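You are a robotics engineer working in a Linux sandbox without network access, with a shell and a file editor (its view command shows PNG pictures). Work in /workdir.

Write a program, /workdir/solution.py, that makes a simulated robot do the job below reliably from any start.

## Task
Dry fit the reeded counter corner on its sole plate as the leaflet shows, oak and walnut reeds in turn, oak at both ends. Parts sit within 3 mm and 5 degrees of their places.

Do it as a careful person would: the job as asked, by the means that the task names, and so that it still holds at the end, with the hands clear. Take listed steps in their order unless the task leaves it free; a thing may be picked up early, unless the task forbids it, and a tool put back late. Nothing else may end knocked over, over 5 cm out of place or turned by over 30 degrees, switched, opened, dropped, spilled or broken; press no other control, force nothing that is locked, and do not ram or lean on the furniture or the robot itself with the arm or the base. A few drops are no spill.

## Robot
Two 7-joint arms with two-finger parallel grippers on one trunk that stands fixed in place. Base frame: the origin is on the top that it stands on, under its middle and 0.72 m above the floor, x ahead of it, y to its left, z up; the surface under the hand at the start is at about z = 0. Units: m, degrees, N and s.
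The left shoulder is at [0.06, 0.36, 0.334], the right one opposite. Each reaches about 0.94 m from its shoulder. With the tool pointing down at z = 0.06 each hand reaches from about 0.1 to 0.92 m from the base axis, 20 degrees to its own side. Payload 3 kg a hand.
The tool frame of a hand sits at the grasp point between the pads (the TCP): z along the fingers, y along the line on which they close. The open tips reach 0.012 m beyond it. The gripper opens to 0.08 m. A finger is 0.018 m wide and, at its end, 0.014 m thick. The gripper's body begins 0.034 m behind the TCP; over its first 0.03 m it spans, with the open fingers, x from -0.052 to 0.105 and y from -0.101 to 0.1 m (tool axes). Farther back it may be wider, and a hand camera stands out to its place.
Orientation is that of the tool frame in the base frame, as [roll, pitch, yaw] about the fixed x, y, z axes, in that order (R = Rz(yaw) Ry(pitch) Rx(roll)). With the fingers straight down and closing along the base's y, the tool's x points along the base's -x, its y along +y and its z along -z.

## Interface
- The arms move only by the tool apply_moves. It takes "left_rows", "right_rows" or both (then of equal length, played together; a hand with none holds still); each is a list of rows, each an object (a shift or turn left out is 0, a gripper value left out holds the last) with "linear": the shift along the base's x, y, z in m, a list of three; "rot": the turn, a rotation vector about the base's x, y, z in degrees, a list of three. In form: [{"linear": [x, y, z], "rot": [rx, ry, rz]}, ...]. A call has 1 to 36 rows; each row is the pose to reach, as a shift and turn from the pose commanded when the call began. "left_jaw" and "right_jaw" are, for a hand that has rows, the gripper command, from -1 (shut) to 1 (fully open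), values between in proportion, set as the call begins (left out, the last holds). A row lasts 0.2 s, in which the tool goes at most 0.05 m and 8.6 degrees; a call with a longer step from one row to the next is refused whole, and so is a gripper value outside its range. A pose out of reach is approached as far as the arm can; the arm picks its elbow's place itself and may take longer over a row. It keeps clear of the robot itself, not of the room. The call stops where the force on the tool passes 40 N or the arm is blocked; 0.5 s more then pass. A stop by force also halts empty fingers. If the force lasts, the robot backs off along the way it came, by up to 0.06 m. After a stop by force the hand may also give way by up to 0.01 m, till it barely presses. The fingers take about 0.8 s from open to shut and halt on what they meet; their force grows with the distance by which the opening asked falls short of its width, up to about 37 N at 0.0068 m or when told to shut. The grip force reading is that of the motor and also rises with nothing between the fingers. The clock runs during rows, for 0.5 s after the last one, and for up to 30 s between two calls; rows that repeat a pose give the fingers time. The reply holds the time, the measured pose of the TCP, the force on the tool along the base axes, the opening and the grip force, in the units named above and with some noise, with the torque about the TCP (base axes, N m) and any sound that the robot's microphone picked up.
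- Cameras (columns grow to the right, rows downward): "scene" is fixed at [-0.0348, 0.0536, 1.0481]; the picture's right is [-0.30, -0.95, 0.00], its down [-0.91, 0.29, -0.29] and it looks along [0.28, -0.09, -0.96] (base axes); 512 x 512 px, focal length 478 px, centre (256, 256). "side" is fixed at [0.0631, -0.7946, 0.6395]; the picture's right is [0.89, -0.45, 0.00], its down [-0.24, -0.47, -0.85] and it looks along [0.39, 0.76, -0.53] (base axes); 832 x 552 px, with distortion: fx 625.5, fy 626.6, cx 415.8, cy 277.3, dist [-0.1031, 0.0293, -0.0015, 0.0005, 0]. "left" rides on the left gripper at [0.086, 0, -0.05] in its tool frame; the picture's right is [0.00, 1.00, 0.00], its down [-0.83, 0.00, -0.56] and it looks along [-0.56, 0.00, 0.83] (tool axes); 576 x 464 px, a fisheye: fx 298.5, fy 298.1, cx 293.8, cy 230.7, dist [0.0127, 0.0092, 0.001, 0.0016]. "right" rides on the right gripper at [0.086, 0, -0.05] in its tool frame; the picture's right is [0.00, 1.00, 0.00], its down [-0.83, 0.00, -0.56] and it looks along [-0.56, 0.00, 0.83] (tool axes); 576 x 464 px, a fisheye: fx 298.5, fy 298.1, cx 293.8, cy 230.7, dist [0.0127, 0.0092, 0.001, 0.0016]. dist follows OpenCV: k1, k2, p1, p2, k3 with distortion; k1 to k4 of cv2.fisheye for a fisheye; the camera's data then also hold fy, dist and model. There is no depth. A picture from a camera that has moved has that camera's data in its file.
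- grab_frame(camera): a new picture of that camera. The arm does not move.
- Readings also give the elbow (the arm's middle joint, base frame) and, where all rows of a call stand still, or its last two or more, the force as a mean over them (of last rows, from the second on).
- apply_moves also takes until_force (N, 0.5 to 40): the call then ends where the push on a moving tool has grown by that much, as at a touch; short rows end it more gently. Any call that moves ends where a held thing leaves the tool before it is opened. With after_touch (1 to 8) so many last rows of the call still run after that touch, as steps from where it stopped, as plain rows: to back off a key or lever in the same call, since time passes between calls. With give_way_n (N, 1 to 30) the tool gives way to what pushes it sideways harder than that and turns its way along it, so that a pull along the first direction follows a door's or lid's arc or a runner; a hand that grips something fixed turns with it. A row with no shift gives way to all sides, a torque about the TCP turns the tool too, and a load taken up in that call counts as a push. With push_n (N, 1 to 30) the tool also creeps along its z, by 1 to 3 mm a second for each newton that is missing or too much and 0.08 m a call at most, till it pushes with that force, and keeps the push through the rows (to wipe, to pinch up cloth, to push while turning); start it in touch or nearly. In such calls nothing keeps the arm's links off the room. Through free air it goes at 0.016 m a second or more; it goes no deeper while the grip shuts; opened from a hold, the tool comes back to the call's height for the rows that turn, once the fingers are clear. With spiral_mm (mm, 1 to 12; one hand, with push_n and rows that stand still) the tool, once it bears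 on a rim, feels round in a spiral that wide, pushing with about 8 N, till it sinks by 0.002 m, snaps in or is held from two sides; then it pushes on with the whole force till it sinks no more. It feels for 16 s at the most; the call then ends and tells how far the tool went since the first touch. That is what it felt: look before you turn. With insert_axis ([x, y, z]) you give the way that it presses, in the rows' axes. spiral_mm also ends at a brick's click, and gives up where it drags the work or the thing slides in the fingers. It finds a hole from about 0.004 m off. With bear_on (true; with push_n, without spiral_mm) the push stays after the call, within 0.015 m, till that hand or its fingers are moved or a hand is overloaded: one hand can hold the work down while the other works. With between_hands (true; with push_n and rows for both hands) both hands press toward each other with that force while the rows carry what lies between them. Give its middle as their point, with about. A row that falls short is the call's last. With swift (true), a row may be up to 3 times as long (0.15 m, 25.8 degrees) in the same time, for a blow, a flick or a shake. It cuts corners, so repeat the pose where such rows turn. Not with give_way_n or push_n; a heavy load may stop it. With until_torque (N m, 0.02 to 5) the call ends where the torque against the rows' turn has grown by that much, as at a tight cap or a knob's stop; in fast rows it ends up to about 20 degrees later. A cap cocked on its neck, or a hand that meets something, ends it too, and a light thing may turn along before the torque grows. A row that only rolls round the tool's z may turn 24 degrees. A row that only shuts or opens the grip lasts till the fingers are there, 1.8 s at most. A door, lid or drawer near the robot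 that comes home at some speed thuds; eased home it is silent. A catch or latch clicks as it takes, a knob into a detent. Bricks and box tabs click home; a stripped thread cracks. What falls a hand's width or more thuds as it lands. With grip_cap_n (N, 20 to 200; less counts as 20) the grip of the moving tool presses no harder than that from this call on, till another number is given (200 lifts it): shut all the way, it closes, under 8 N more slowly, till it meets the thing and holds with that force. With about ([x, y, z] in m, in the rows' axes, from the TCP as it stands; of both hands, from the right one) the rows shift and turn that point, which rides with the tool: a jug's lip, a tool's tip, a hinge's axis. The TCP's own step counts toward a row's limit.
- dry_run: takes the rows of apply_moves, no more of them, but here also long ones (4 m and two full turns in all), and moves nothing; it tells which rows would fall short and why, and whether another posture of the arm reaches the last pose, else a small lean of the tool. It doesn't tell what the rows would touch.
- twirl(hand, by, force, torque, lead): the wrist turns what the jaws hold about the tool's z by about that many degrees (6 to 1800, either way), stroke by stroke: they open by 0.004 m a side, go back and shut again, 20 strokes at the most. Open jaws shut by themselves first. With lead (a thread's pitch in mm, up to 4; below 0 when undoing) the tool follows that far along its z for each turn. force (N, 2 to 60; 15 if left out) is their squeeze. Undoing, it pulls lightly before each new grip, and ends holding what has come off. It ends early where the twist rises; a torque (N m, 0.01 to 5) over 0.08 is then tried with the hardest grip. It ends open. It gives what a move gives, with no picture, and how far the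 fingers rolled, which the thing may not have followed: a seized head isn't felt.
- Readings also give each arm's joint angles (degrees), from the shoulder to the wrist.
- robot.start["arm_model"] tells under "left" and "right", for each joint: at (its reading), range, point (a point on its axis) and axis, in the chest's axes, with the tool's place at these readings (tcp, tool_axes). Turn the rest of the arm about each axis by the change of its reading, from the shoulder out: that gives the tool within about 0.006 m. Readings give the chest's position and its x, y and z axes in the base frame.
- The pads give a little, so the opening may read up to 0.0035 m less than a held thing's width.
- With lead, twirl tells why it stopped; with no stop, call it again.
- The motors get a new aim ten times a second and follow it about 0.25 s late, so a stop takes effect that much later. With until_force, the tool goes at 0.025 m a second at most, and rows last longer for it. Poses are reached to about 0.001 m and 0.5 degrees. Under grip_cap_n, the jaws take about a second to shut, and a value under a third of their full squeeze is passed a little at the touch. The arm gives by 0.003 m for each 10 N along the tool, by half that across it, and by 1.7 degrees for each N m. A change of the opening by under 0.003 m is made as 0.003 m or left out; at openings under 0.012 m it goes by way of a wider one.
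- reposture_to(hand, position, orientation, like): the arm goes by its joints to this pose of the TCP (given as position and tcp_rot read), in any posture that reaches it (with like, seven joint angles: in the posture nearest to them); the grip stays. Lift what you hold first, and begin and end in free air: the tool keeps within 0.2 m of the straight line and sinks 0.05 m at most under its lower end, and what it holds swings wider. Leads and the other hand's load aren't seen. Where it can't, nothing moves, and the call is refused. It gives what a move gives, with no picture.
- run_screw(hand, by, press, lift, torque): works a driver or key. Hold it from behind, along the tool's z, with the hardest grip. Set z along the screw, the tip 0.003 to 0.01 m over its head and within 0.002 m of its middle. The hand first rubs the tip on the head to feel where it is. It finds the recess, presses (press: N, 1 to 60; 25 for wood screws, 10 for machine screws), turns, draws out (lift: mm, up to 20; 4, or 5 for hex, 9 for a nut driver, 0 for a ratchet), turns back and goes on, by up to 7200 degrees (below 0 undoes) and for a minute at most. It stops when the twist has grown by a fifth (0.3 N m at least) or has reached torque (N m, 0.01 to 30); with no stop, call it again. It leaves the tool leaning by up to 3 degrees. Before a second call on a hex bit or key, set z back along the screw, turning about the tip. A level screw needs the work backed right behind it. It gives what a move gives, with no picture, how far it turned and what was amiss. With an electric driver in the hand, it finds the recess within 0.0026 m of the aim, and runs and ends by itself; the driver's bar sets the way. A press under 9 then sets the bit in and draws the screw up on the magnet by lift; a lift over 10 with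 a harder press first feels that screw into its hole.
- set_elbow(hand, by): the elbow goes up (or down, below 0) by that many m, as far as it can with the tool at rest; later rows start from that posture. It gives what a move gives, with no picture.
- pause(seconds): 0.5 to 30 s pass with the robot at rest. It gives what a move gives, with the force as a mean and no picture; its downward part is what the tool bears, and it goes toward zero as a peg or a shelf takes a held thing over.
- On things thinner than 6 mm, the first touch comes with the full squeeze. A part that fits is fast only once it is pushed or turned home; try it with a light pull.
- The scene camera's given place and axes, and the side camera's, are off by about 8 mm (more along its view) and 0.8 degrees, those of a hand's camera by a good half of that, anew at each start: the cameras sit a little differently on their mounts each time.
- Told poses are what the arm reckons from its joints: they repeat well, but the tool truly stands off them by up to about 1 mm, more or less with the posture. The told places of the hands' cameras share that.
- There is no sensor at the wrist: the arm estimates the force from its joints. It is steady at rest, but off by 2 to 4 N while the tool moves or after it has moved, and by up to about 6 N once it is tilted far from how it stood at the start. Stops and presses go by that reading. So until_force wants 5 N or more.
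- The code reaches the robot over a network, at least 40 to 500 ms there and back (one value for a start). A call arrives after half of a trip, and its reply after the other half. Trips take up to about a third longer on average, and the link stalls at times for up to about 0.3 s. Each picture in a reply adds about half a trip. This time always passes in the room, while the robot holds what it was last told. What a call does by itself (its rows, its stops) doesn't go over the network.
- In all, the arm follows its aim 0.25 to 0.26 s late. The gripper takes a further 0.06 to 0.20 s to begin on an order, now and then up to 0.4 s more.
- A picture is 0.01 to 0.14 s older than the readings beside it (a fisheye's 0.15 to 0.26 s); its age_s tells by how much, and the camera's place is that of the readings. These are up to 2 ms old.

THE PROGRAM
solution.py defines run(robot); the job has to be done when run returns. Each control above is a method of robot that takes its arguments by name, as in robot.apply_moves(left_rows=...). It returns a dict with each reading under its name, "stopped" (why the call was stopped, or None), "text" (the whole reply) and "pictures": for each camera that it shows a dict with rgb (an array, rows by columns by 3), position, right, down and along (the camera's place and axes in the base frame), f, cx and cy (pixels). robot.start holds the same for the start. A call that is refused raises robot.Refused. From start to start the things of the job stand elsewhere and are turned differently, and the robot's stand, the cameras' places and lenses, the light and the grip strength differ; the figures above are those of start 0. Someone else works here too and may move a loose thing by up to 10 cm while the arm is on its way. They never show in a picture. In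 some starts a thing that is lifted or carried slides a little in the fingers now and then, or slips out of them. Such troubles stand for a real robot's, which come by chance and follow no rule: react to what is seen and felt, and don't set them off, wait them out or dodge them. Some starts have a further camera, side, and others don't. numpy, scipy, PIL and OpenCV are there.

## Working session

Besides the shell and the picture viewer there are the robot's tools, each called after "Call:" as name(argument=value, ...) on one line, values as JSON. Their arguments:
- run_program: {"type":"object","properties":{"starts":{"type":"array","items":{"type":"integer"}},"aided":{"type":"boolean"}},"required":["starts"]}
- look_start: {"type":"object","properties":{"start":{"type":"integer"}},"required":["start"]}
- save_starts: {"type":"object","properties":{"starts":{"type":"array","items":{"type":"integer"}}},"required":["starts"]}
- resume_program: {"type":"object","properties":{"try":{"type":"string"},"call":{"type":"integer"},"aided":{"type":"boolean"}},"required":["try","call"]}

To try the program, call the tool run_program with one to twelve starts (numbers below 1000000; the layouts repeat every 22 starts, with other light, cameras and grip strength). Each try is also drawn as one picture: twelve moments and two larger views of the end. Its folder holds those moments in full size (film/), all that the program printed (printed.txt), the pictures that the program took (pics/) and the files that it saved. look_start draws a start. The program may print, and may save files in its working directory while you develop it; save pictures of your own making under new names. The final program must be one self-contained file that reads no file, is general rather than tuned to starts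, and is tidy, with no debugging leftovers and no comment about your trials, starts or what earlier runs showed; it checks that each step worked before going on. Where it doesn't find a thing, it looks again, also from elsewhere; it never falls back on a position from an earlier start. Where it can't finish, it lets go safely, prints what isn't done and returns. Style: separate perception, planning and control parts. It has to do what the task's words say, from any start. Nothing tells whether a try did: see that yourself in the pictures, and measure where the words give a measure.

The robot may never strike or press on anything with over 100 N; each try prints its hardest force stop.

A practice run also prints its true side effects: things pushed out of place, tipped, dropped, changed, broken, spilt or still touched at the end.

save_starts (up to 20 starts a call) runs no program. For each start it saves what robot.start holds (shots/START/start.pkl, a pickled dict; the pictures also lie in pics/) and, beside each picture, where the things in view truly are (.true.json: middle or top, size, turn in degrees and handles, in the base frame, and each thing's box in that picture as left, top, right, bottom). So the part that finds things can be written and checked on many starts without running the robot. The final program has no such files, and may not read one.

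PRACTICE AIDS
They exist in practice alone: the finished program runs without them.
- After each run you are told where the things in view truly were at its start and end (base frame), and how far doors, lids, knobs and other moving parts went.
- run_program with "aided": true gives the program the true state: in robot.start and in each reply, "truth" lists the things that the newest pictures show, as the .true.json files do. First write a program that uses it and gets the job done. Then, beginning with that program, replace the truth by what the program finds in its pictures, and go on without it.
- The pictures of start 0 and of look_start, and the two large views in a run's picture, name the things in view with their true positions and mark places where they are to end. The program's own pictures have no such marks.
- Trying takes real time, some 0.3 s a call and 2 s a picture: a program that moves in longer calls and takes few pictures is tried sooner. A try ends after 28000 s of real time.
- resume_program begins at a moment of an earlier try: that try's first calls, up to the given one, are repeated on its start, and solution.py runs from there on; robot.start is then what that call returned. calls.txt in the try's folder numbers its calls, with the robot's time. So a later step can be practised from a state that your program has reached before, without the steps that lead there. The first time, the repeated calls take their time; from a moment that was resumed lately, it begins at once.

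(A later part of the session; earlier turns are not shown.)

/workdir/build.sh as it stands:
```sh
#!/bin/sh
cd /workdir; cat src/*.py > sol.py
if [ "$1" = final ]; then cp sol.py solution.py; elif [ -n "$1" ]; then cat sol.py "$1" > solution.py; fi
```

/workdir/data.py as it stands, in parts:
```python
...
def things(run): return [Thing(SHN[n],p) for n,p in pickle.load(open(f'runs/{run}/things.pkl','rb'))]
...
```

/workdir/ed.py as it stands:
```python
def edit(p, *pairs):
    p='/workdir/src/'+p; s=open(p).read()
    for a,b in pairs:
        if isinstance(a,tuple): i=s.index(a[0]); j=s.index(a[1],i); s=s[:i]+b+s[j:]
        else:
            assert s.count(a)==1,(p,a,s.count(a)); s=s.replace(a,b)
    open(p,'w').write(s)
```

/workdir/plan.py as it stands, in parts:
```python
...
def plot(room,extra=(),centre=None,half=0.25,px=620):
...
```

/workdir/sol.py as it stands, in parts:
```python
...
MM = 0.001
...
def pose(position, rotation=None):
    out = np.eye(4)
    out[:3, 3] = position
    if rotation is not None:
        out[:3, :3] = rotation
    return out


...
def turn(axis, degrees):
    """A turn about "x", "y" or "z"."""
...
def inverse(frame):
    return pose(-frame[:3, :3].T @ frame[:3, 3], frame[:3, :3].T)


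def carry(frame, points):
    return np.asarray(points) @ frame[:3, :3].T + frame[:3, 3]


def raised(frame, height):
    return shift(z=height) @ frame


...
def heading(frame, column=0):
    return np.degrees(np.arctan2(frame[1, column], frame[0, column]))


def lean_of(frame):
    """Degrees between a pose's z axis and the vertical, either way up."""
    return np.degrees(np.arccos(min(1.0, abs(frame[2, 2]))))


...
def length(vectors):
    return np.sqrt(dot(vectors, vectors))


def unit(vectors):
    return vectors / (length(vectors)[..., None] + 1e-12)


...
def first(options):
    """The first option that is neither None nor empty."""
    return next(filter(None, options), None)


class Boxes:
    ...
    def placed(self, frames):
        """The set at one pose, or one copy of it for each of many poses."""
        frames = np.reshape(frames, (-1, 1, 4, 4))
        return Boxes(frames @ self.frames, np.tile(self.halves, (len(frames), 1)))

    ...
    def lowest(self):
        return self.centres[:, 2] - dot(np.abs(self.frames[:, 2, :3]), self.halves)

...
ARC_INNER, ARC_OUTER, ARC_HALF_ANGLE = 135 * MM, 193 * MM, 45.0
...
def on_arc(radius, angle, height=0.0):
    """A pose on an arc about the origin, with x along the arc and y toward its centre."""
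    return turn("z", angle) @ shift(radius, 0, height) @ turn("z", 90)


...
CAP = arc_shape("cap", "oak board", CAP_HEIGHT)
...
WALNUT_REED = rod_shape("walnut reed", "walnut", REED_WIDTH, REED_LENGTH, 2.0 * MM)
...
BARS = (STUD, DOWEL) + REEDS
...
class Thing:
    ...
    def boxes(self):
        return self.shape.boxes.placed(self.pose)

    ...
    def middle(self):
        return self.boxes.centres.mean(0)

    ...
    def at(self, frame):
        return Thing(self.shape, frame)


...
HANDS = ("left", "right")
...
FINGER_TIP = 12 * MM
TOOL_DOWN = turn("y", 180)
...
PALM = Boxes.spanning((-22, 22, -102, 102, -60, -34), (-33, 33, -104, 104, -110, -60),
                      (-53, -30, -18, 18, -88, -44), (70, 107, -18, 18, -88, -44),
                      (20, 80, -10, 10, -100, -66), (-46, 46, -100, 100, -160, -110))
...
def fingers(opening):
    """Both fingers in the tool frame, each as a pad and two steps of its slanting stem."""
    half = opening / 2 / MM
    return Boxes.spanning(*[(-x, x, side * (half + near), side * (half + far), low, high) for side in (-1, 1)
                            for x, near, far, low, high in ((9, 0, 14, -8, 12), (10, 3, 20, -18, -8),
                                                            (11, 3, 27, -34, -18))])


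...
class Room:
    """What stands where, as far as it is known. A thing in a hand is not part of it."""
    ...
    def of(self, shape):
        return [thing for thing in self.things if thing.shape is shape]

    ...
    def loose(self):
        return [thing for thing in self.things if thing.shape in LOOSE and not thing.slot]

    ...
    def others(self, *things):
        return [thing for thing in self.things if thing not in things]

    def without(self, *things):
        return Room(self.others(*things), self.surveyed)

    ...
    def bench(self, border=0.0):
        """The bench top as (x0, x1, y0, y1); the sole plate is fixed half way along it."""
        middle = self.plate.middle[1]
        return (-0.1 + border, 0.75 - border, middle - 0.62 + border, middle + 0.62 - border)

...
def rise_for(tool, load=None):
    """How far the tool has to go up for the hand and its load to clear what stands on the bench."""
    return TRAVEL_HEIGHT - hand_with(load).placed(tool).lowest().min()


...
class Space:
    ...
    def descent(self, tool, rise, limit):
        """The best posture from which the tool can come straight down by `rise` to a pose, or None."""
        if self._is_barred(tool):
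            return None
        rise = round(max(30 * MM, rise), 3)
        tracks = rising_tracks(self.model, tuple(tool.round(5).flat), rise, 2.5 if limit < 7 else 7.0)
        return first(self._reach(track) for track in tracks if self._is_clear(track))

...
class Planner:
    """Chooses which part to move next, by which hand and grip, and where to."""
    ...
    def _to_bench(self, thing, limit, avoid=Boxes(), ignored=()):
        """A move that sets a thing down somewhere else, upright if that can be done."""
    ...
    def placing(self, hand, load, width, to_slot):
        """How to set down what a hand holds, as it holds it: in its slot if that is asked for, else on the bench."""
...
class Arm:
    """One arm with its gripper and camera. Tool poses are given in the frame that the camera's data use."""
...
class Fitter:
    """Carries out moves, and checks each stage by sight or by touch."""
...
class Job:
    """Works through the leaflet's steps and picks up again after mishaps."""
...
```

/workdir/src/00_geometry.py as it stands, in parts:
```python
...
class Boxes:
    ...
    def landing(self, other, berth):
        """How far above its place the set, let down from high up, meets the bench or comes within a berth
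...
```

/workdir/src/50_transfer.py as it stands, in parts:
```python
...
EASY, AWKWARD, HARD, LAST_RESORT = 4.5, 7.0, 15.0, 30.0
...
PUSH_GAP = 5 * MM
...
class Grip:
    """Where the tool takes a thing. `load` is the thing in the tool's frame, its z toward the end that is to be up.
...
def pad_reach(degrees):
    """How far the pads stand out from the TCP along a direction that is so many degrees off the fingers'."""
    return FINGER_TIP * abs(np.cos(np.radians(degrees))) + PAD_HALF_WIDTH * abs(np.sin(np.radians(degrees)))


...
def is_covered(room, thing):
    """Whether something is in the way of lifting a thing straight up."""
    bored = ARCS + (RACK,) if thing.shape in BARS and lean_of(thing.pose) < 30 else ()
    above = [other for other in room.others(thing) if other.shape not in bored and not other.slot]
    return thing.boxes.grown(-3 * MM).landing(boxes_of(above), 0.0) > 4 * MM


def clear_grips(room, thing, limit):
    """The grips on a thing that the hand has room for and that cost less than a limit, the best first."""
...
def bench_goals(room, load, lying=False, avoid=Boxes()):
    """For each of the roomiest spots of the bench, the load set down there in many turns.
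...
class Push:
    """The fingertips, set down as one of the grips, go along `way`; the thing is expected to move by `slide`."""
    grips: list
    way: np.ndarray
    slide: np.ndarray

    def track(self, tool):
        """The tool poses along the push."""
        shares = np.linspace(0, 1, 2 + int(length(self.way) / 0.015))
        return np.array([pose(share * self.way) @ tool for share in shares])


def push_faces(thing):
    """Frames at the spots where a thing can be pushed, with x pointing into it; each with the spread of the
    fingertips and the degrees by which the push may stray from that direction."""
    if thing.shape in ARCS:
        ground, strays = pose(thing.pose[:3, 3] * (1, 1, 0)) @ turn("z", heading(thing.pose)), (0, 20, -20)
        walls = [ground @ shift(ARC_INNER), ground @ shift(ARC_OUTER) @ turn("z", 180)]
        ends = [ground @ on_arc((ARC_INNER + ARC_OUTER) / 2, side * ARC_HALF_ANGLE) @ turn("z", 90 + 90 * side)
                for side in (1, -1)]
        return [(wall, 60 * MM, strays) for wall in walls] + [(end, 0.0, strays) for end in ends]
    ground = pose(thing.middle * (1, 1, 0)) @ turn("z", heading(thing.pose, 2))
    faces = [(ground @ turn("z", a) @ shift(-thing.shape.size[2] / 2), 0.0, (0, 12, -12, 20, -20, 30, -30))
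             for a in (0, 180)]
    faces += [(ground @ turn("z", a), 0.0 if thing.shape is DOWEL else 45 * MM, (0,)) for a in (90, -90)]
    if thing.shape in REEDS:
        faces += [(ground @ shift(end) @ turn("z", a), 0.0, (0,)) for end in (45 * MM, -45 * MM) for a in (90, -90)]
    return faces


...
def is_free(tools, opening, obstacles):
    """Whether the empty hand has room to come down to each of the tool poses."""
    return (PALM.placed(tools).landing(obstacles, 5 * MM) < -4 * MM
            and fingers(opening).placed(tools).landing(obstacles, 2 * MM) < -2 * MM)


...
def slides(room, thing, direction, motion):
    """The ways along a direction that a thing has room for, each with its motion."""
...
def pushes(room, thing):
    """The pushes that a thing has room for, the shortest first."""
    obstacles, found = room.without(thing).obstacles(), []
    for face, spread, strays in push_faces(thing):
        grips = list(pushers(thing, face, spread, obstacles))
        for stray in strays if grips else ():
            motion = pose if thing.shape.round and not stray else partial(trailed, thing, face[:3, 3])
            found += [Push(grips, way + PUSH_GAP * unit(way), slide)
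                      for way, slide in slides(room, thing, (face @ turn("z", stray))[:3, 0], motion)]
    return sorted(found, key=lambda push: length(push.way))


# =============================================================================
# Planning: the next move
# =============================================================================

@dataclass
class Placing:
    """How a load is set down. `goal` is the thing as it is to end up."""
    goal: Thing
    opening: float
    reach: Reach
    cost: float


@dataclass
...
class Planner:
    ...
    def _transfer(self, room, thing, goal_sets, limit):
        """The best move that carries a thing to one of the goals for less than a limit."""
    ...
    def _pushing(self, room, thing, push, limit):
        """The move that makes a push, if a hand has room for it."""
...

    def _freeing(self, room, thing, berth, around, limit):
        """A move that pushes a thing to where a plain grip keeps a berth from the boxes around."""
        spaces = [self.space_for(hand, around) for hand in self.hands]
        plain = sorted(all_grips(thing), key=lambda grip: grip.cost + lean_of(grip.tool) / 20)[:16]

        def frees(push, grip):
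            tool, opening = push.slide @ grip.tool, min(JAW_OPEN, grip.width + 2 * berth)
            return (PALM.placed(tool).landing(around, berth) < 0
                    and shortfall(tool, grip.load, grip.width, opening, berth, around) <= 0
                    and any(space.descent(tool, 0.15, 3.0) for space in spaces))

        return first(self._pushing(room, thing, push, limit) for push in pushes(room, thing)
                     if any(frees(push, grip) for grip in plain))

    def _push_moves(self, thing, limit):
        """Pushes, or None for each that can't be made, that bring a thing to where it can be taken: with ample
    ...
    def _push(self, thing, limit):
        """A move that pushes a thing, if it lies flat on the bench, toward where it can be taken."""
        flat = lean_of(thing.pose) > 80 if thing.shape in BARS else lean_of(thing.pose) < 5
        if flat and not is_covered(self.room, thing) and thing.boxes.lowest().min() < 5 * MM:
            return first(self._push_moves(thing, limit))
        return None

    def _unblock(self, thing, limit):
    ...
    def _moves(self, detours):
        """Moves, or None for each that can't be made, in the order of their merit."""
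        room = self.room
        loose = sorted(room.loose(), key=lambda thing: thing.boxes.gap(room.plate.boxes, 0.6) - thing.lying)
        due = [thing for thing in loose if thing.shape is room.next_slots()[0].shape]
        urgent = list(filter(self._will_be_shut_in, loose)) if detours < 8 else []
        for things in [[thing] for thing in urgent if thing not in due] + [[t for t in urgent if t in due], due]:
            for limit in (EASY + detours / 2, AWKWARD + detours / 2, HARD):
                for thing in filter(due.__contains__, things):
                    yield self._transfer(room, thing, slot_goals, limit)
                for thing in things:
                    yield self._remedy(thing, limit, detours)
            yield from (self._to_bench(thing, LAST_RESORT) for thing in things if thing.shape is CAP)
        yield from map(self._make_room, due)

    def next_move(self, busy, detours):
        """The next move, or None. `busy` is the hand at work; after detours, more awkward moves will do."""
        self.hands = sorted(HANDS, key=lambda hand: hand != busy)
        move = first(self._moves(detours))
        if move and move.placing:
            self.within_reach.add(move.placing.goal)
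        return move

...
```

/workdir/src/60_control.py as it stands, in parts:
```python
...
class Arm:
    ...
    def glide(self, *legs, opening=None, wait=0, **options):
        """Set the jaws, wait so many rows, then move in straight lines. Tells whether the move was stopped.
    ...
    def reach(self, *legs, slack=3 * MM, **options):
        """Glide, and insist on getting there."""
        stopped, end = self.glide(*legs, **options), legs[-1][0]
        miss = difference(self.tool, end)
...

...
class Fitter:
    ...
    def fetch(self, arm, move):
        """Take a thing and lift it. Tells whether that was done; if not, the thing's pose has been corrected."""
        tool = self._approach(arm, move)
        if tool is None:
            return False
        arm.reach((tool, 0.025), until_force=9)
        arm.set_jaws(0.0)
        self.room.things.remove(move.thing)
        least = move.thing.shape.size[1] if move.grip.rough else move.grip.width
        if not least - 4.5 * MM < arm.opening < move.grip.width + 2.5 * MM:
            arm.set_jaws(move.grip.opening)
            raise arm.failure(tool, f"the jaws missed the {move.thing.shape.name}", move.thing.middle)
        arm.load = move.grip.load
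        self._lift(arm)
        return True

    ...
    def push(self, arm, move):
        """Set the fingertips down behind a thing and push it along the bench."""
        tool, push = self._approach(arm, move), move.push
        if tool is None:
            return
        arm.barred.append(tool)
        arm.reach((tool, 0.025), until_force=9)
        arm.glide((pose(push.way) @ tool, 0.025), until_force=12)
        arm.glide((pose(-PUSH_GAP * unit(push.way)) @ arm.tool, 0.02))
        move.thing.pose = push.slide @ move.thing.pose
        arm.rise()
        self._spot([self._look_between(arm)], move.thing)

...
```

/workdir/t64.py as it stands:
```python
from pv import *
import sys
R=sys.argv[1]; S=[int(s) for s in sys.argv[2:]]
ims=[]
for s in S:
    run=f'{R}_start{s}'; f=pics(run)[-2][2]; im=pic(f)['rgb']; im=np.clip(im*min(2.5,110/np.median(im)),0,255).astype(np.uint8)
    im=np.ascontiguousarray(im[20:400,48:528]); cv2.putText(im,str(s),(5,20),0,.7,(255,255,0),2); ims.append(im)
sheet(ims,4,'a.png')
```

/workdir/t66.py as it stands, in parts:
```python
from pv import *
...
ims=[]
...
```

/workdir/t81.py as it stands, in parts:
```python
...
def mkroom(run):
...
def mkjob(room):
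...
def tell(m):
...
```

```bash
cd /workdir && cp -r src src_bak12 && grep -n "def on_arc" -A5 src/*.py; grep -n "^CAP\b\|^CAP =\|CAP_THICK\|FINGER_TIP =" src/*.py | head; python3 - <<'E'
from ed import edit
edit('50_transfer.py',
('''    """The fingertips, set down as one of the grips, go along `way`; the thing is expected to move by `slide`."""
    grips: list
    way: np.ndarray
    slide: np.ndarray
''','''    """The fingertips, set down as one of the grips, go along `way`; the thing is expected to move by `slide`.

    In a `drag` they bear on the thing's top instead of its side.
    """
    grips: list
    way: np.ndarray
    slide: np.ndarray
    drag: bool = False
'''),
('''    return sorted(found, key=lambda push: length(push.way))

''','''    return sorted(found, key=lambda push: length(push.way))


def drags(room, cap):
    """The drags that the cap has room for, the shortest first. The fingertips stand apart to keep it from turning."""
    obstacles, spread, grips = room.without(cap).obstacles(), 40 * MM, []
    for angle, lean, spin in itertools.product((0, 10, -10, 20, -20), (0, 15, -15), (90, -90)):
        spot = on_arc((ARC_INNER + ARC_OUTER) / 2, angle, CAP.size[2] + pad_reach(lean) + PUSH_GAP)
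        tool = cap.pose @ spot @ turn("z", spin) @ turn("y", lean) @ TOOL_DOWN
        if is_free(raised(tool, -PUSH_GAP), spread, obstacles):
            grips.append(Grip(tool, cap.at(inverse(tool) @ cap.pose), spread, spread))
    found = [Push(grips, way, slide, drag=True) for bearing in range(0, 360, 10)
             for way, slide in slides(room, cap, turn("z", bearing)[:3, 0], pose)]
    return sorted(found, key=lambda push: length(push.way)) if grips else []

'''),
('''    def _freeing(self, room, thing, berth, around, limit):''','''    def _freeing(self, room, thing, berth, around, limit, kind=pushes):'''),
('''for push in pushes(room, thing)
                     if any(frees''','''for push in kind(room, thing)
                     if any(frees'''),
('''        flat = lean_of(thing.pose) > 80 if thing.shape in BARS else lean_of(thing.pose) < 5
        if flat and not is_covered(self.room, thing) and thing.boxes.lowest().min() < 5 * MM:
            return first(self._push_moves(thing, limit))
        return None
''','''        return first(self._push_moves(thing, limit)) if can_slide(self.room, thing) else None

    def _wrests(self, thing):
        """Moves, or None for each that can't be made, for a thing that is shut in: the cap is dragged out into
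        the open; anything else is pushed to where at least an awkward grip has room."""
        room = self.room
        if thing.shape is CAP:
            for berth in (14 * MM, 6 * MM):
                yield self._freeing(room, thing, berth, room.without(thing).obstacles(), HARD, drags)
        elif not first(clear_grips(room, thing, HARD)):
            for push in pushes(room, thing):
                moved = thing.at(push.slide @ thing.pose)
                later = Room(room.others(thing) + [moved], True)
                if self._transfer(later, moved, partial(bench_goals, lying=thing.lying), HARD):
                    yield self._pushing(room, thing, push, HARD)
'''),
('''        yield from map(self._make_room, due)
''','''        yield from map(self._make_room, due)
        yield from (first(self._wrests(thing)) for thing in due if can_slide(room, thing))
'''),
('''def push_faces(thing):''','''def can_slide(room, thing):
    """Whether a thing lies flat on the bench with nothing over it."""
    flat = lean_of(thing.pose) > 80 if thing.shape in BARS else lean_of(thing.pose) < 5
    return flat and not is_covered(room, thing) and thing.boxes.lowest().min() < 5 * MM


def push_faces(thing):'''))
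edit('60_control.py',
('''        """Set the fingertips down behind a thing and push it along the bench."""''','''        """Set the fingertips down behind a thing, or on its top, and move it along the bench."""'''),
('''        arm.reach((tool, 0.025), until_force=9)
        arm.glide((pose(push.way) @ tool, 0.025), until_force=12)
        arm.glide((pose(-PUSH_GAP * unit(push.way)) @ arm.tool, 0.02))
''','''        arm.reach((tool, 0.025), until_force=9)
        if push.drag:
            arm.glide((raised(tool, -PUSH_GAP - 3 * MM), 0.008), until_force=6)
            arm.glide((pose(push.way) @ arm.tool, 0.03), wait=3, push_n=10)
        else:
            arm.glide((pose(push.way) @ tool, 0.025), until_force=12)
            arm.glide((pose(-PUSH_GAP * unit(push.way)) @ arm.tool, 0.02))
'''))
E
./build.sh; cat > t83.py <<'E'
from t81 import *
run=sys.argv[1]; room=mkroom(run); j=mkjob(room); P=j.planner; room=j.room; print(CAP.size,FINGER_TIP)
x=[t_ for t_ in room.loose() if t_.shape in (CAP if '166' in run else WALNUT_REED,)][0]
t=time.time()
if x.shape is CAP:
    D=drags(room,x); print(len(D),D and len(D[0].grips),sorted({(round(np.degrees(np.arctan2(d.way[1],d.way[0]))),) for d in D}),max(length(d.way) for d in D),flush=True)
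m=first(P._wrests(x)); print(tell(m),time.time()-t,flush=True)
if m:
    hand=(PALM+fingers(m.grip.opening))
    ex=[(hand.placed(m.grip.tool),(255,0,0)),(hand.placed(pose(m.push.way)@m.grip.tool),(0,0,255)),(x.boxes.placed(m.push.slide),(0,150,0))]
    cv2.imwrite(f'v/plan_{run}.png',plot(room,ex,centre=x.middle,half=.3)[...,::-1])
    x.pose=m.push.slide@x.pose
    print(tell(P.next_move('right',1)),time.time()-t)
E
( OMP_NUM_THREADS=1 timeout 70 python3 t83.py 036_start112 > o1.txt 2>&1 &  (OMP_NUM_THREADS=1 timeout 70 python3 t83.py 036_start166; ) > o2.txt 2>&1; wait); cat o1.txt o2.txt
```

```text
src/10_models.py:43:def on_arc(radius, angle, height=0.0):
src/10_models.py-44-    """A pose on an arc about the origin, with x along the arc and y toward its centre."""
src/10_models.py-45-    return turn("z", angle) @ shift(radius, 0, height) @ turn("z", 90)
src/10_models.py-46-
src/10_models.py-47-
src/10_models.py-48-def rectangle(width, depth):
src/10_models.py:187:CAP = arc_shape("cap", "oak board", CAP_HEIGHT)
src/10_models.py:266:FINGER_TIP = 12 * MM
(0.057999999999999996, 0.057999999999999996, 0.022) 0.012
walnut reed left lean 15 cost 0.0 at [0.559 0.384 0.016] push [ 0.003 -0.025  0.   ] 4.122806787490845
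walnut reed left lean 15 cost 6.0 at [0.572 0.291 0.017] -> [0.48  0.089 0.053] slot False 8.412388801574707
(0.057999999999999996, 0.057999999999999996, 0.022) 0.012
Traceback (most recent call last):
  File "/workdir/t83.py", line 6, in <module>
    D=drags(room,x); print(len(D),D and len(D[0].grips),sorted({(round(np.degrees(np.arctan2(d.way[1],d.way[0]))),) for d in D}),max(length(d.way) for d in D),flush=True)
                                                                                                                                 ~~~^^^^^^^^^^^^^^^^^^^^^^^^^^
ValueError: max() iterable argument is empty
```

```bash
cd /workdir && cat > t84.py <<'E'
from t81 import *
room=mkroom('036_start166'); cap=room.of(CAP)[0]; obs=room.without(cap).obstacles(); j=mkjob(room)
for angle,lean,spin,yaw in itertools.product((0,10,-10,20,-20,30,-30),(0,15,-15,28,-28),(90,-90),(0,)):
    spot = on_arc((ARC_INNER + ARC_OUTER) / 2, angle, CAP.size[2] + pad_reach(lean))
    tool = cap.pose @ spot @ turn("z", spin) @ turn("y", lean) @ TOOL_DOWN
    a=PALM.placed(tool).landing(obs,5*MM); b=fingers(.04).placed(tool).landing(obs,2*MM)
    if a<0.03: print(angle,lean,spin,tool[:3,3].round(3),tool[:3,0].round(1),round(a/MM),round(b/MM),[(lambda r: r and round(r.cost,1))(j.planner.space_for(h,obs).descent(tool,rise_for(tool),30)) for h in HANDS])
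print([(b,len(list(slides(room,cap,turn('z',b)[:3,0],pose)))) for b in range(0,360,10)], room.bench(.1))
E
timeout 60 python3 t84.py; grep -n "def landing" -A22 src/00_geometry.py
```

```text
[(0, 1), (10, 1), (20, 2), (30, 2), (40, 2), (50, 3), (60, 6), (70, 7), (80, 11), (90, 19), (100, 3), (110, 1), (120, 1), (130, 0), (140, 0), (150, 0), (160, 0), (170, 0), (180, 0), (190, 0), (200, 0), (210, 0), (220, 0), (230, 1), (240, 2), (250, 19), (260, 19), (270, 19), (280, 19), (290, 19), (300, 5), (310, 3), (320, 2), (330, 2), (340, 1), (350, 1)] (0.0, 0.65, np.float64(-0.5196611805848254), np.float64(0.5203388194151747))
208:    def landing(self, other, berth):
209-        """How far above its place the set, let down from high up, meets the bench or comes within a berth
210-        to the side of the other boxes. Below zero where it could go on."""
211-        apart = length(other.centres[:, :2] - self.centres[:, None, :2])
212-        axes, offset, extent = self._parting_axes(
213-            other, apart < length(self.halves)[:, None] + length(other.halves) + berth)
214-        slope = np.where(np.abs(axes[..., 2]) < 1e-9, 1e-9, axes[..., 2])
215-        middle, slack = offset / slope, (extent + berth * length(axes[..., :2])) / np.abs(slope)
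216-        low, high = (middle - slack).max(1), (middle + slack).min(1)
217-        return high[low < high].max(initial=-self.lowest().min())
218-
219-    def hits(self, origin, rays):
220-        """How far each unit ray from the origin runs before it enters a box."""
221-        towards = self.centres - origin
222-        ray, box = np.nonzero(rays @ towards.T > np.sqrt(np.maximum(
223-            dot(towards, towards) - dot(self.halves, self.halves), 0)))
224-        axes = self.frames[:, :3, :3]
225-        pace = 1.0 / (np.einsum("nj,nji->ni", rays[ray], axes[box]) + 1e-12)
226-        middle, slack = np.einsum("kj,kji->ki", towards, axes)[box] * pace, self.halves[box] * np.abs(pace)
227-        enter, leave = (middle - slack).max(1), (middle + slack).min(1)
228-        out = np.full(len(rays), np.inf)
229-        struck = (enter < leave) & (enter > 0)
230-        np.minimum.at(out, ray[struck], enter[struck])
```

```bash
cd /workdir && cat > t84.py <<'E'
from t81 import *
room=mkroom('036_start166'); cap=room.of(CAP)[0]; obs=room.without(cap).obstacles(); j=mkjob(room)
out=[]
for angle,lean,spin in itertools.product((0,10,-10,20,-20,30,-30),(0,15,-15,28,-28,40,-40),range(0,360,15)):
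    spot = on_arc((ARC_INNER + ARC_OUTER) / 2, angle, CAP.size[2] + pad_reach(lean))
    tool = cap.pose @ spot @ turn("z", spin) @ turn("y", lean) @ TOOL_DOWN
    a=PALM.placed(tool).landing(obs,5*MM); b=fingers(.03).placed(tool).landing(obs,2*MM)
    out.append((max(a,b),angle,lean,spin,tool))
for a,angle,lean,spin,tool in sorted(out,key=lambda o:o[0])[:25]:
    print(round(a/MM),angle,lean,spin,tool[:3,3].round(3),tool[:3,0].round(1),[(lambda r: r and round(r.cost,1))(j.planner.space_for(h,obs).descent(tool,rise_for(tool),30)) for h in HANDS],flush=True)
E
timeout 60 python3 t84.py
```

```text
-22 30 28 75 [ 0.117 -0.172  0.037] [-0.8 -0.2  0.5] [0.0, None]
-22 20 -15 240 [ 0.105 -0.147  0.036] [ 1.  -0.1 -0.3] [0.0, None]
-15 20 -15 225 [ 0.105 -0.147  0.036] [ 0.9 -0.4 -0.3] [0.0, None]
5 30 40 90 [ 0.117 -0.172  0.037] [-0.7 -0.4  0.6] [None, None]
8 20 -28 240 [ 0.105 -0.147  0.037] [ 0.9 -0.1 -0.5] [0.0, None]
10 20 40 90 [ 0.105 -0.147  0.037] [-0.7 -0.3  0.6] [None, None]
20 30 40 75 [ 0.117 -0.172  0.037] [-0.7 -0.2  0.6] [None, None]
27 10 -28 240 [ 0.097 -0.119  0.037] [ 0.8 -0.3 -0.5] [0.0, None]
29 30 40 60 [ 0.117 -0.172  0.037] [-0.8 -0.   0.6] [0.0, None]
29 30 -40 240 [ 0.117 -0.172  0.037] [ 0.8  0.  -0.6] [0.0, None]
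35 20 -28 225 [ 0.105 -0.147  0.037] [ 0.8 -0.4 -0.5] [0.0, None]
39 20 -40 240 [ 0.105 -0.147  0.037] [ 0.8 -0.1 -0.6] [0.0, None]
42 30 -15 255 [ 0.117 -0.172  0.036] [ 0.9  0.3 -0.3] [0.0, None]
44 30 15 75 [ 0.117 -0.172  0.036] [-0.9 -0.3  0.3] [0.0, None]
50 20 -40 225 [ 0.105 -0.147  0.037] [ 0.7 -0.3 -0.6] [0.0, None]
50 10 -40 225 [ 0.097 -0.119  0.037] [ 0.6 -0.4 -0.6] [0.0, None]
50 0 -40 240 [ 0.094 -0.091  0.037] [ 0.7 -0.4 -0.6] [0.0, None]
50 10 -40 240 [ 0.097 -0.119  0.037] [ 0.7 -0.2 -0.6] [0.0, None]
61 -30 -15 285 [ 0.114 -0.008  0.036] [ 0.9 -0.2 -0.3] [np.float64(0.1), np.float64(0.5)]
63 20 -15 210 [ 0.105 -0.147  0.036] [ 0.8 -0.6 -0.3] [0.0, None]
73 30 28 60 [ 0.117 -0.172  0.037] [-0.9 -0.   0.5] [0.0, None]
73 30 -28 240 [ 0.117 -0.172  0.037] [ 0.9  0.  -0.5] [0.0, None]
74 20 -28 210 [ 0.105 -0.147  0.037] [ 0.7 -0.6 -0.5] [0.0, None]
76 10 -28 255 [ 0.097 -0.119  0.037] [ 0.9 -0.1 -0.5] [0.0, None]
77 20 -28 255 [ 0.105 -0.147  0.037] [ 0.9  0.1 -0.5] [0.0, None]
```

```bash
cd /workdir && python3 - <<'E'
from ed import edit
edit('50_transfer.py',
('''room.without(cap).obstacles(), 40 * MM, []
    for angle, lean, spin in itertools.product((0, 10, -10, 20, -20), (0, 15, -15), (90, -90)):''',
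'''room.without(cap).obstacles(), 25 * MM, []
    for angle, lean, spin in itertools.product((0, 10, -10, 20, -20, 30, -30), (0, 15, -15), range(0, 360, 15)):'''))
E
./build.sh; cat > t85.py <<'E'
from t81 import *
room=mkroom('036_start166'); j=mkjob(room); room=j.room; P=j.planner; x=room.of(CAP)[0]
t=time.time(); D=drags(room,x); print(len(D),len(D[0].grips),time.time()-t,flush=True)
for p in D:
    m=P._pushing(room,x,p,HARD)
    if m:
        mv=x.at(p.slide@x.pose); r2=Room(room.others(x)+[mv],True)
        print(p.way.round(3),m.hand,m.grip.tool[:3,3].round(3),'after',[round(g.cost,1) for g in itertools.islice(clear_grips(r2,mv,99),3)],round(time.time()-t),flush=True)
E
timeout 50 python3 t85.py
```

```text
171 2 0.9038608074188232
[ 0.017 -0.01   0.   ] left [ 0.105 -0.147  0.041] after [] 3
[ 0.019 -0.007  0.   ] left [ 0.105 -0.147  0.041] after [] 5
```

```bash
cd /workdir && cat > t85.py <<'E'
from t81 import *
import sol
room=mkroom('036_start166'); early=len(sys.argv)>1
if early: room.things[:]=[t for t in room.things if not t.slot]
j=mkjob(room); room=j.room; P=j.planner; x=room.of(CAP)[0]
t=time.time(); goal=np.array([0.26,-0.28])
for step in range(7):
    D=drags(room,x); n=D and len(D[0].grips)
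    D=sorted(D,key=lambda p:length(carry(p.slide,x.middle)[:2]-goal))
    D=[p for p in D if length(carry(p.slide,x.middle)[:2]-goal)<length(x.middle[:2]-goal)-0.005]
    m=first(P._pushing(room,x,p,HARD) for p in D)
    if not m: print('stuck',n); break
    x.pose=m.push.slide@x.pose
    print(n,m.push.way.round(3),m.hand,m.grip.tool[:3,3].round(3),'mid',x.middle.round(3),'after',[round(g.cost,1) for g in itertools.islice(clear_grips(room,x,99),3)],round(time.time()-t),flush=True)
    if first(clear_grips(room,x,30)):
        print(tell(P._to_bench(x,30)),flush=True)
E
(OMP_NUM_THREADS=1 timeout 45 python3 t85.py > o1.txt 2>&1 & OMP_NUM_THREADS=1 timeout 45 python3 t85.py early > o2.txt 2>&1; wait); cat o1.txt; echo; cat o2.txt
```

```text
2 [ 0.017 -0.01   0.   ] left [ 0.105 -0.147  0.041] mid [ 0.127 -0.1    0.011] after [] 5
5 [ 0.013 -0.015  0.   ] left [ 0.135 -0.182  0.041] mid [ 0.14  -0.116  0.011] after [] 13
12 [ 0.009 -0.049  0.   ] left [ 0.127 -0.144  0.041] mid [ 0.149 -0.165  0.011] after [] 22
16 [ 0.04  -0.069  0.   ] left [ 0.135 -0.137  0.041] mid [ 0.189 -0.234  0.011] after [np.float64(0.5), np.float64(2.0), np.float64(4.0)] 27
cap left lean 0 cost 0.5 at [ 0.175 -0.206  0.015] -> [0.431 0.269 0.037] slot False
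34 [ 0.061 -0.051  0.   ] left [ 0.173 -0.235  0.039] mid [ 0.25  -0.286  0.011] after [np.float64(1.1), np.float64(2.0), np.float64(2.4)] 29
cap left lean 0 cost 1.1 at [ 0.239 -0.243  0.015] -> [0.423 0.269 0.037] slot False
stuck 165

6 [ 0.068 -0.188  0.   ] left [ 0.114 -0.008  0.041] mid [ 0.178 -0.278  0.011] after [np.float64(2.0), np.float64(5.0), np.float64(5.0)] 2
cap left lean 0 cost 2.0 at [ 0.171 -0.222  0.015] -> [0.423 0.269 0.037] slot False
48 [0.08 0.   0.  ] left [ 0.164 -0.25   0.041] mid [ 0.258 -0.278  0.011] after [np.float64(0.5), np.float64(0.5), np.float64(1.1)] 4
cap left lean 0 cost 0.5 at [ 0.244 -0.25   0.015] -> [0.431 0.269 0.037] slot False
stuck 294
```

```bash
cd /workdir && python3 - <<'E'
from ed import edit
edit('50_transfer.py',
('''    def _freeing(self, room, thing, berth, around, limit, kind=pushes):''','''    def _freeing(self, room, thing, berth, around, limit):'''),
('''for push in kind(room, thing)
''','''for push in pushes(room, thing)
'''),
('''    def _wrests(self, thing):
        """Moves, or None for each that can't be made, for a thing that is shut in: the cap is dragged out into
        the open; anything else is pushed to where at least an awkward grip has room."""
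        room = self.room
        if thing.shape is CAP:
            for berth in (14 * MM, 6 * MM):
                yield self._freeing(room, thing, berth, room.without(thing).obstacles(), HARD, drags)
        elif not first(clear_grips(room, thing, HARD)):
            for push in pushes(room, thing):
                moved = thing.at(push.slide @ thing.pose)
                later = Room(room.others(thing) + [moved], True)
                if self._transfer(later, moved, partial(bench_goals, lying=thing.lying), HARD):
                    yield self._pushing(room, thing, push, HARD)
''','''    def _wrest(self, thing):
        """A move that pushes a thing that no grip has room for to where at least an awkward one has."""
        room = self.room

        def frees(push):
            moved = thing.at(push.slide @ thing.pose)
            later = Room(room.others(thing) + [moved], True)
            return self._transfer(later, moved, partial(bench_goals, lying=thing.lying), HARD)

        if not can_slide(room, thing) or first(clear_grips(room, thing, HARD)):
            return None
        return first(self._pushing(room, thing, push, HARD) for push in filter(frees, pushes(room, thing)))

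    def _drag(self, cap):
        """A move that drags the cap as far as it will go toward the open bench."""
        room = self.room
        spots = [goals[0].middle for goals in bench_goals(room.without(cap), cap) if goals]
        if not spots or not can_slide(room, cap):
            return None
        spot = min(spots, key=lambda spot: length(spot - cap.middle))

        def gain(drag):
            return length(spot - cap.middle) - length(spot - cap.middle - drag.way)

        return first(self._pushing(room, cap, drag, HARD)
                     for drag in sorted(drags(room, cap), key=gain, reverse=True) if gain(drag) > 5 * MM)
'''),
('''        yield from (first(self._wrests(thing)) for thing in due if can_slide(room, thing))
''','''        yield from map(self._wrest, due)
'''),
('''            yield from (self._to_bench(thing, LAST_RESORT) for thing in things if thing.shape is CAP)
''','''            for cap in (thing for thing in things if thing.shape is CAP):
                yield self._to_bench(cap, LAST_RESORT) or self._drag(cap)
'''),
('''    """The drags that the cap has room for, the shortest first. The fingertips stand apart to keep it from turning."""''',
 '''    """The drags that the cap has room for. The fingertips stand apart to keep it from turning."""'''),
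('''    found = [Push(grips, way, slide, drag=True) for bearing in range(0, 360, 10)
             for way, slide in slides(room, cap, turn("z", bearing)[:3, 0], pose)]
    return sorted(found, key=lambda push: length(push.way)) if grips else []
''','''    return [Push(grips, way, slide, drag=True) for bearing in range(0, 360, 10)
            for way, slide in slides(room, cap, turn("z", bearing)[:3, 0], pose)]
'''))
E
./build.sh; cat > t85.py <<'E'
from t81 import *
room=mkroom('036_start166'); early=len(sys.argv)>1
if early: room.things[:]=[t for t in room.things if not t.slot]
j=mkjob(room); room=j.room; P=j.planner; x=room.of(CAP)[0]
t=time.time(); print([g[0].middle.round(2) for g in bench_goals(room.without(x),x) if g])
for step in range(7):
    m=P._drag(x)
    if not m: print('stuck'); break
    x.pose=m.push.slide@x.pose
    print(m.push.way.round(3),m.hand,m.grip.tool[:3,3].round(3),'mid',x.middle.round(3),'after',[round(g.cost,1) for g in itertools.islice(clear_grips(room,x,99),3)],round(time.time()-t),flush=True)
    if first(clear_grips(room,x,10)):
        print(tell(P._to_bench(x,30)),flush=True); break
E
(OMP_NUM_THREADS=1 timeout 45 python3 t85.py > o1.txt 2>&1 & OMP_NUM_THREADS=1 timeout 45 python3 t85.py early > o2.txt 2>&1; wait); cat o1.txt; echo; cat o2.txt; cat build.sh
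```

```text
[array([0.26, 0.26, 0.01]), array([0.42, 0.27, 0.04]), array([ 0.38, -0.3 ,  0.04])]
[ 0.017 -0.01   0.   ] left [ 0.105 -0.147  0.041] mid [ 0.127 -0.1    0.011] after [] 5
[ 0.015 -0.013  0.   ] left [ 0.135 -0.182  0.041] mid [ 0.143 -0.113  0.011] after [] 11
[-0.   -0.05  0.  ] left [ 0.129 -0.142  0.041] mid [ 0.143 -0.163  0.011] after [] 17
[ 0.04  -0.069  0.   ] left [ 0.128 -0.135  0.041] mid [ 0.183 -0.233  0.011] after [np.float64(0.5), np.float64(2.6), np.float64(3.6)] 21
cap left lean 0 cost 0.5 at [ 0.168 -0.204  0.015] -> [0.431 0.269 0.037] slot False

[array([0.26, 0.26, 0.01]), array([0.42, 0.27, 0.04]), array([ 0.38, -0.3 ,  0.04])]
[ 0.068 -0.188  0.   ] left [ 0.114 -0.008  0.041] mid [ 0.178 -0.278  0.011] after [np.float64(2.0), np.float64(5.0), np.float64(5.0)] 3
cap left lean 0 cost 2.0 at [ 0.171 -0.222  0.015] -> [0.423 0.269 0.037] slot False
#!/bin/sh
cd /workdir; cat src/*.py > sol.py
if [ "$1" = final ]; then cp sol.py solution.py; elif [ -n "$1" ]; then cat sol.py "$1" > solution.py; fi
```

```bash
cd /workdir && cat > hook_drag.py <<'E'


class _Done(Exception):
    pass


_push, _glide, _to_bench, _run, _count = Fitter.push, Arm.glide, Planner._to_bench, run, [0]


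def _truth(arm):
    return [(t.get("middle"), t.get("turned", t.get("turn"))) for t in arm.readings.get("truth", []) if "cap" in t["name"]]


def _p(self, arm, move):
    print("push", move.thing.shape.name, move.push.drag, arm.hand, move.push.way.round(3), "from", move.thing.middle.round(3), move.grip.tool[:3, 3].round(3))
    _count[0] += move.push.drag
    try:
        _push(self, arm, move)
        print("now", move.thing.middle.round(3), round(heading(move.thing.pose)))
    finally:
        if _count[0] >= 2:
            raise _Done


def _g(self, *legs, **options):
    before = self.tool[:3, 3]
    out = _glide(self, *legs, **options)
    if "push_n" in options or options.get("until_force") == 6:
        print(options, before.round(4), self.tool[:3, 3].round(4), self.force, self.readings["stopped"], self.readings["text"][:400])
    return out


def _b(self, thing, *a, **k):
    return None if thing.shape is CAP and not _count[0] else _to_bench(self, thing, *a, **k)


_deliver = Job._deliver


def _d(self, placing):
    print("deliver", placing.goal.shape.name, placing.goal.middle.round(3))
    _deliver(self, placing)
    if placing.goal.slot or _count[0]:
        raise _Done


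Fitter.push, Arm.glide, Planner._to_bench, Job._deliver = _p, _g, _b, _d


def run(robot):
    try:
        _run(robot)
    except _Done:
        pass
E
./build.sh hook_drag.py; python3 -c "import solution"
```

```text
(no output)
```

Call:
run_program(starts=[166,122], aided=true)

```text
start 166: the program ran to its end; ended at 255 s after 95 calls; force stops 0; side effects: none; picture: runs/037_start166/film.png
truly, at the start (base frame, m): curved top rib middle [0.23, 0.339, 0.009], turned -80.0 degrees; curved oak cap middle [0.119, -0.041, 0.011], turned -88.0 degrees; oak reed middle [0.394, 0.376, 0.059], turned -88.0 degrees; walnut reed middle [0.396, 0.322, 0.059], turned -88.0 degrees; oak reed middle [0.398, 0.268, 0.059], turned -88.0 degrees; walnut reed middle [0.451, 0.351, 0.059], turned -88.0 degrees; oak reed middle [0.453, 0.297, 0.059], turned -88.0 degrees; walnut reed middle [0.4, 0.214, 0.059], turned -88.0 degrees; oak reed middle [0.455, 0.243, 0.059], turned -88.0 degrees; walnut reed middle [0.457, 0.189, 0.059], turned -88.0 degrees; oak reed middle [0.401, 0.16, 0.059], turned -88.0 degrees; plywood stud middle [0.352, -0.021, 0.009], turned 134.0 degrees; plywood stud middle [0.489, -0.417, 0.051], turned 61.0 degrees; plywood stud middle [0.259, -0.292, 0.051], turned -142.0 degrees; plywood stud middle [0.36, -0.535, 0.02], turned 4.0 degrees; beech dowel middle [0.182, -0.38, 0.014], turned -122.0 degrees
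truly, at the end (base frame, m): curved top rib middle [0.23, 0.339, 0.009], turned -80.0 degrees; curved oak cap middle [0.364, -0.294, 0.037], turned 89.0 degrees; oak reed middle [0.394, 0.376, 0.059], turned -88.0 degrees; walnut reed middle [0.396, 0.322, 0.059], turned -88.0 degrees; oak reed middle [0.398, 0.268, 0.059], turned -88.0 degrees; walnut reed middle [0.451, 0.351, 0.059], turned -88.0 degrees; oak reed middle [0.453, 0.297, 0.059], turned -88.0 degrees; walnut reed middle [0.4, 0.214, 0.059], turned -88.0 degrees; oak reed middle [0.455, 0.243, 0.059], turned -88.0 degrees; walnut reed middle [0.457, 0.189, 0.059], turned -88.0 degrees; oak reed middle [0.401, 0.16, 0.059], turned -88.0 degrees; plywood stud middle [0.352, -0.021, 0.009], turned 134.0 degrees; plywood stud middle [0.489, -0.417, 0.051], turned 61.0 degrees; plywood stud middle [0.259, -0.292, 0.051], turned -142.0 degrees; plywood stud middle [0.36, -0.535, 0.02], turned 4.0 degrees; beech dowel middle [0.182, -0.38, 0.014], turned -122.0 degrees
push cap True left [ 0.035 -0.197  0.   ] from [ 0.116 -0.041  0.011] [0.119 0.041 0.039]
Setback: the left hand fell short.
deliver cap [ 0.367 -0.295  0.037]
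Not fitted: stud, stud, stud, stud, top rib, oak reed, oak reed, oak reed, oak reed, oak reed, walnut reed, walnut reed, walnut reed, walnut reed, dowel, dowel, dowel, cap.

start 122: the program ran to its end; ended at 311 s after 121 calls; force stops 0; side effects: none; picture: runs/037_start122/film.png
truly, at the start (base frame, m): curved top rib middle [0.23, 0.338, 0.009], turned -80.0 degrees; curved oak cap middle [0.119, -0.041, 0.011], turned -88.0 degrees; oak reed middle [0.394, 0.376, 0.059], turned -88.0 degrees; walnut reed middle [0.396, 0.322, 0.059], turned -88.0 degrees; oak reed middle [0.398, 0.268, 0.059], turned -88.0 degrees; walnut reed middle [0.451, 0.35, 0.059], turned -88.0 degrees; oak reed middle [0.453, 0.296, 0.059], turned -88.0 degrees; walnut reed middle [0.4, 0.214, 0.059], turned -88.0 degrees; oak reed middle [0.455, 0.242, 0.059], turned -88.0 degrees; walnut reed middle [0.457, 0.189, 0.059], turned -88.0 degrees; oak reed middle [0.401, 0.16, 0.059], turned -88.0 degrees; plywood stud middle [0.352, -0.022, 0.009], turned 134.0 degrees; plywood stud middle [0.489, -0.417, 0.051], turned 61.0 degrees; plywood stud middle [0.259, -0.292, 0.051], turned -142.0 degrees; plywood stud middle [0.36, -0.536, 0.02], turned 4.0 degrees; beech dowel middle [0.182, -0.38, 0.014], turned -122.0 degrees
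truly, at the end (base frame, m): curved top rib middle [0.23, 0.338, 0.009], turned -80.0 degrees; curved oak cap middle [0.144, -0.191, 0.011], turned -89.0 degrees; oak reed middle [0.394, 0.376, 0.059], turned -88.0 degrees; walnut reed middle [0.396, 0.322, 0.059], turned -88.0 degrees; oak reed middle [0.398, 0.268, 0.059], turned -88.0 degrees; walnut reed middle [0.451, 0.35, 0.059], turned -88.0 degrees; oak reed middle [0.453, 0.296, 0.059], turned -88.0 degrees; walnut reed middle [0.4, 0.214, 0.059], turned -88.0 degrees; oak reed middle [0.455, 0.242, 0.059], turned -88.0 degrees; walnut reed middle [0.457, 0.189, 0.059], turned -88.0 degrees; oak reed middle [0.401, 0.16, 0.059], turned -88.0 degrees; plywood stud middle [0.352, -0.022, 0.009], turned 134.0 degrees; plywood stud middle [0.489, -0.417, 0.051], turned 61.0 degrees; plywood stud middle [0.259, -0.292, 0.051], turned -142.0 degrees; plywood stud middle [0.36, -0.536, 0.02], turned 4.0 degrees; beech dowel middle [0.182, -0.38, 0.014], turned -122.0 degrees
push cap True left [ 0.035 -0.197  0.   ] from [ 0.115 -0.041  0.011] [0.119 0.041 0.039]
Setback: the left hand fell short.
Setback: the cap tipped in the hand.
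push cap True right [ 0.027 -0.153  0.   ] from [ 0.115 -0.041  0.011] [0.118 0.042 0.041]
{'until_force': 6} [0.1183 0.0393 0.0409] [0.1186 0.0403 0.0361] [-0.8 -1.8 -0.7] stopped in row 7 (right hand): the force on the tool changed by as much as was asked; the commanded pose now lies on the row's line, as far along as the tool got clock: 293.4
left_position: [0.2893, 0.2977, 0.7571]
left_tcp_rot: [166.5, 13.4, 118.4]
left_ft_force: [-1.5, -0.2, -1.2]
left_moment: [-0.09, -0.2, 0.03]
left_grip_width: 0.0
left_finger_force: 23.6
left_joint angles: [15.6, -43.9, -0.2, 94.9, 0.0, 110.0, -44.6]
left_elbow: [-0.094, 0.403, 0.6191]
right_position: [0.119, 0.0402, 0.0362]
right_tcp_rot: [-179.8, 15.0, 17.3]
right_ft_force: [-0.8, -
{'wait': 3, 'push_n': 10} [0.1186 0.0403 0.0361] [ 0.1455 -0.1111  0.0359] [-2.9  4.2 11.2] None clock: 300.1
left_position: [0.2893, 0.2977, 0.7571]
left_tcp_rot: [166.5, 13.4, 118.4]
left_ft_force: [-1.4, -0.1, -1.1]
left_moment: [-0.11, -0.19, 0.03]
left_grip_width: 0.0
left_finger_force: 24.1
left_joint angles: [15.6, -43.9, -0.2, 94.9, 0.0, 110.0, -44.6]
left_elbow: [-0.094, 0.403, 0.6191]
right_position: [0.1459, -0.1112, 0.036]
right_tcp_rot: [-179.9, 14.7, 17.3]
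right_ft_force: [-2.9,
now [ 0.142 -0.192  0.011] -179
Not fitted: stud, stud, stud, stud, top rib, oak reed, oak reed, oak reed, oak reed, oak reed, walnut reed, walnut reed, walnut reed, walnut reed, dowel, dowel, dowel, cap.
```

```bash
cd /workdir && cp solution_v4.py solution.py
```

```text
(no output)
```

```bash
cd /workdir; for r in runs/035_* runs/036_* runs/037_*; do echo "$(basename $r) $(stat -c %y $r/solution.py | cut -c12-19) $(ls -tr --time-style=full-iso -l $r/pics | sed -n '2p;$p' | awk '{print substr($7,1,8)}' | tr '\n' ' ') $(stat -c %y $r/printed.txt | cut -c12-19) $(wc -l < $r/calls.txt)"; done; uptime
```

```text
035_start110 03:16:26 00:00:00 00:00:00  03:47:44 532
035_start111 03:16:24 00:00:00 00:00:00  03:55:45 714
035_start114 03:17:03 00:00:00 00:00:00  03:42:57 496
035_start116 03:17:04 00:00:00 00:00:00  03:51:16 613
035_start117 03:16:59 00:00:00 00:00:00  03:51:09 684
035_start120 03:17:03 00:00:00 00:00:00  03:47:52 555
035_start122 03:16:26 00:00:00 00:00:00  03:55:34 681
035_start123 03:17:43 00:00:00 00:00:00  03:46:54 570
035_start124 03:17:42 00:00:00 00:00:00  03:47:27 552
035_start129 03:16:26 00:00:00 00:00:00  03:51:45 657
035_start130 03:17:40 00:00:00 00:00:00  03:49:22 594
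035_start149 03:17:36 00:00:00 00:00:00  03:52:47 673
036_start112 04:00:00 00:00:00 00:00:00  05:00:40 759
036_start113 04:00:56 00:00:00 00:00:00  04:39:58 572
036_start118 04:00:27 00:00:00 00:00:00  04:39:08 557
036_start119 04:00:01 00:00:00 00:00:00  04:38:54 525
036_start125 04:00:01 00:00:00 00:00:00  04:39:30 520
036_start126 04:00:57 00:00:00 00:00:00  04:36:42 514
036_start128 04:00:28 00:00:00 00:00:00  04:41:39 582
036_start131 04:00:01 00:00:00 00:00:00  04:43:15 543
036_start143 04:00:59 00:00:00 00:00:00  04:38:15 536
036_start159 04:00:24 00:00:00 00:00:00  04:39:20 577
036_start160 04:00:28 00:00:00 00:00:00  04:41:45 609
036_start166 04:00:58 00:00:00 00:00:00  05:11:50 846
037_start122 05:23:01 00:00:00 00:00:00  05:32:58 121
037_start166 05:23:01 00:00:00 00:00:00  05:31:18 95
 05:34:06 up 22:43,  0 users,  load average: 0.09, 0.33, 0.41
```

```bash
cd /workdir && mv src src_v5_untried && cp -r src_bak12 src && ./build.sh && cmp sol.py solution.py && cmp solution.py runs/036_start160/solution.py && cmp solution.py runs/035_start110/solution.py && echo "solution.py is the file of runs 035 and 036"; grep -c "_Done\|truth\|open(" solution.py; python3 -c "import solution; print(callable(solution.run))"; S="113 159 118 119 143 125 126 128 131 160"; python3 t66.py 036 $S && cp v/a.png v/a66.png && python3 t64.py 036 $S && cp v/a.png v/a64.png; grep -l slipped runs/03[56]_*/printed.txt | wc -l; cat runs/03[56]_*/printed.txt | sed 's/\(left\|right\) //' | sort | uniq -c
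```

```text
solution.py is the file of runs 035 and 036
0
True
9
      1 Not fitted: cap.
      1 Not fitted: walnut reed, dowel, dowel, dowel, cap.
      9 Setback: the cap is not where it was.
      1 Setback: the cap tipped in the hand.
      1 Setback: the dowel is not where it was.
      2 Setback: the dowel slipped out of the hand.
      4 Setback: the hand fell short.
      1 Setback: the oak reed does not sink home.
      2 Setback: the oak reed slipped out of the hand.
      2 Setback: the stud can't be made out in the hand.
      1 Setback: the stud clung to the hand.
      1 Setback: the stud does not seem to sit right.
      1 Setback: the stud is not where it was.
      2 Setback: the stud slipped out of the hand.
      6 Setback: the top rib slipped out of the hand.
      4 Setback: the walnut reed slipped out of the hand.
     22 The corner is dry fitted.
```

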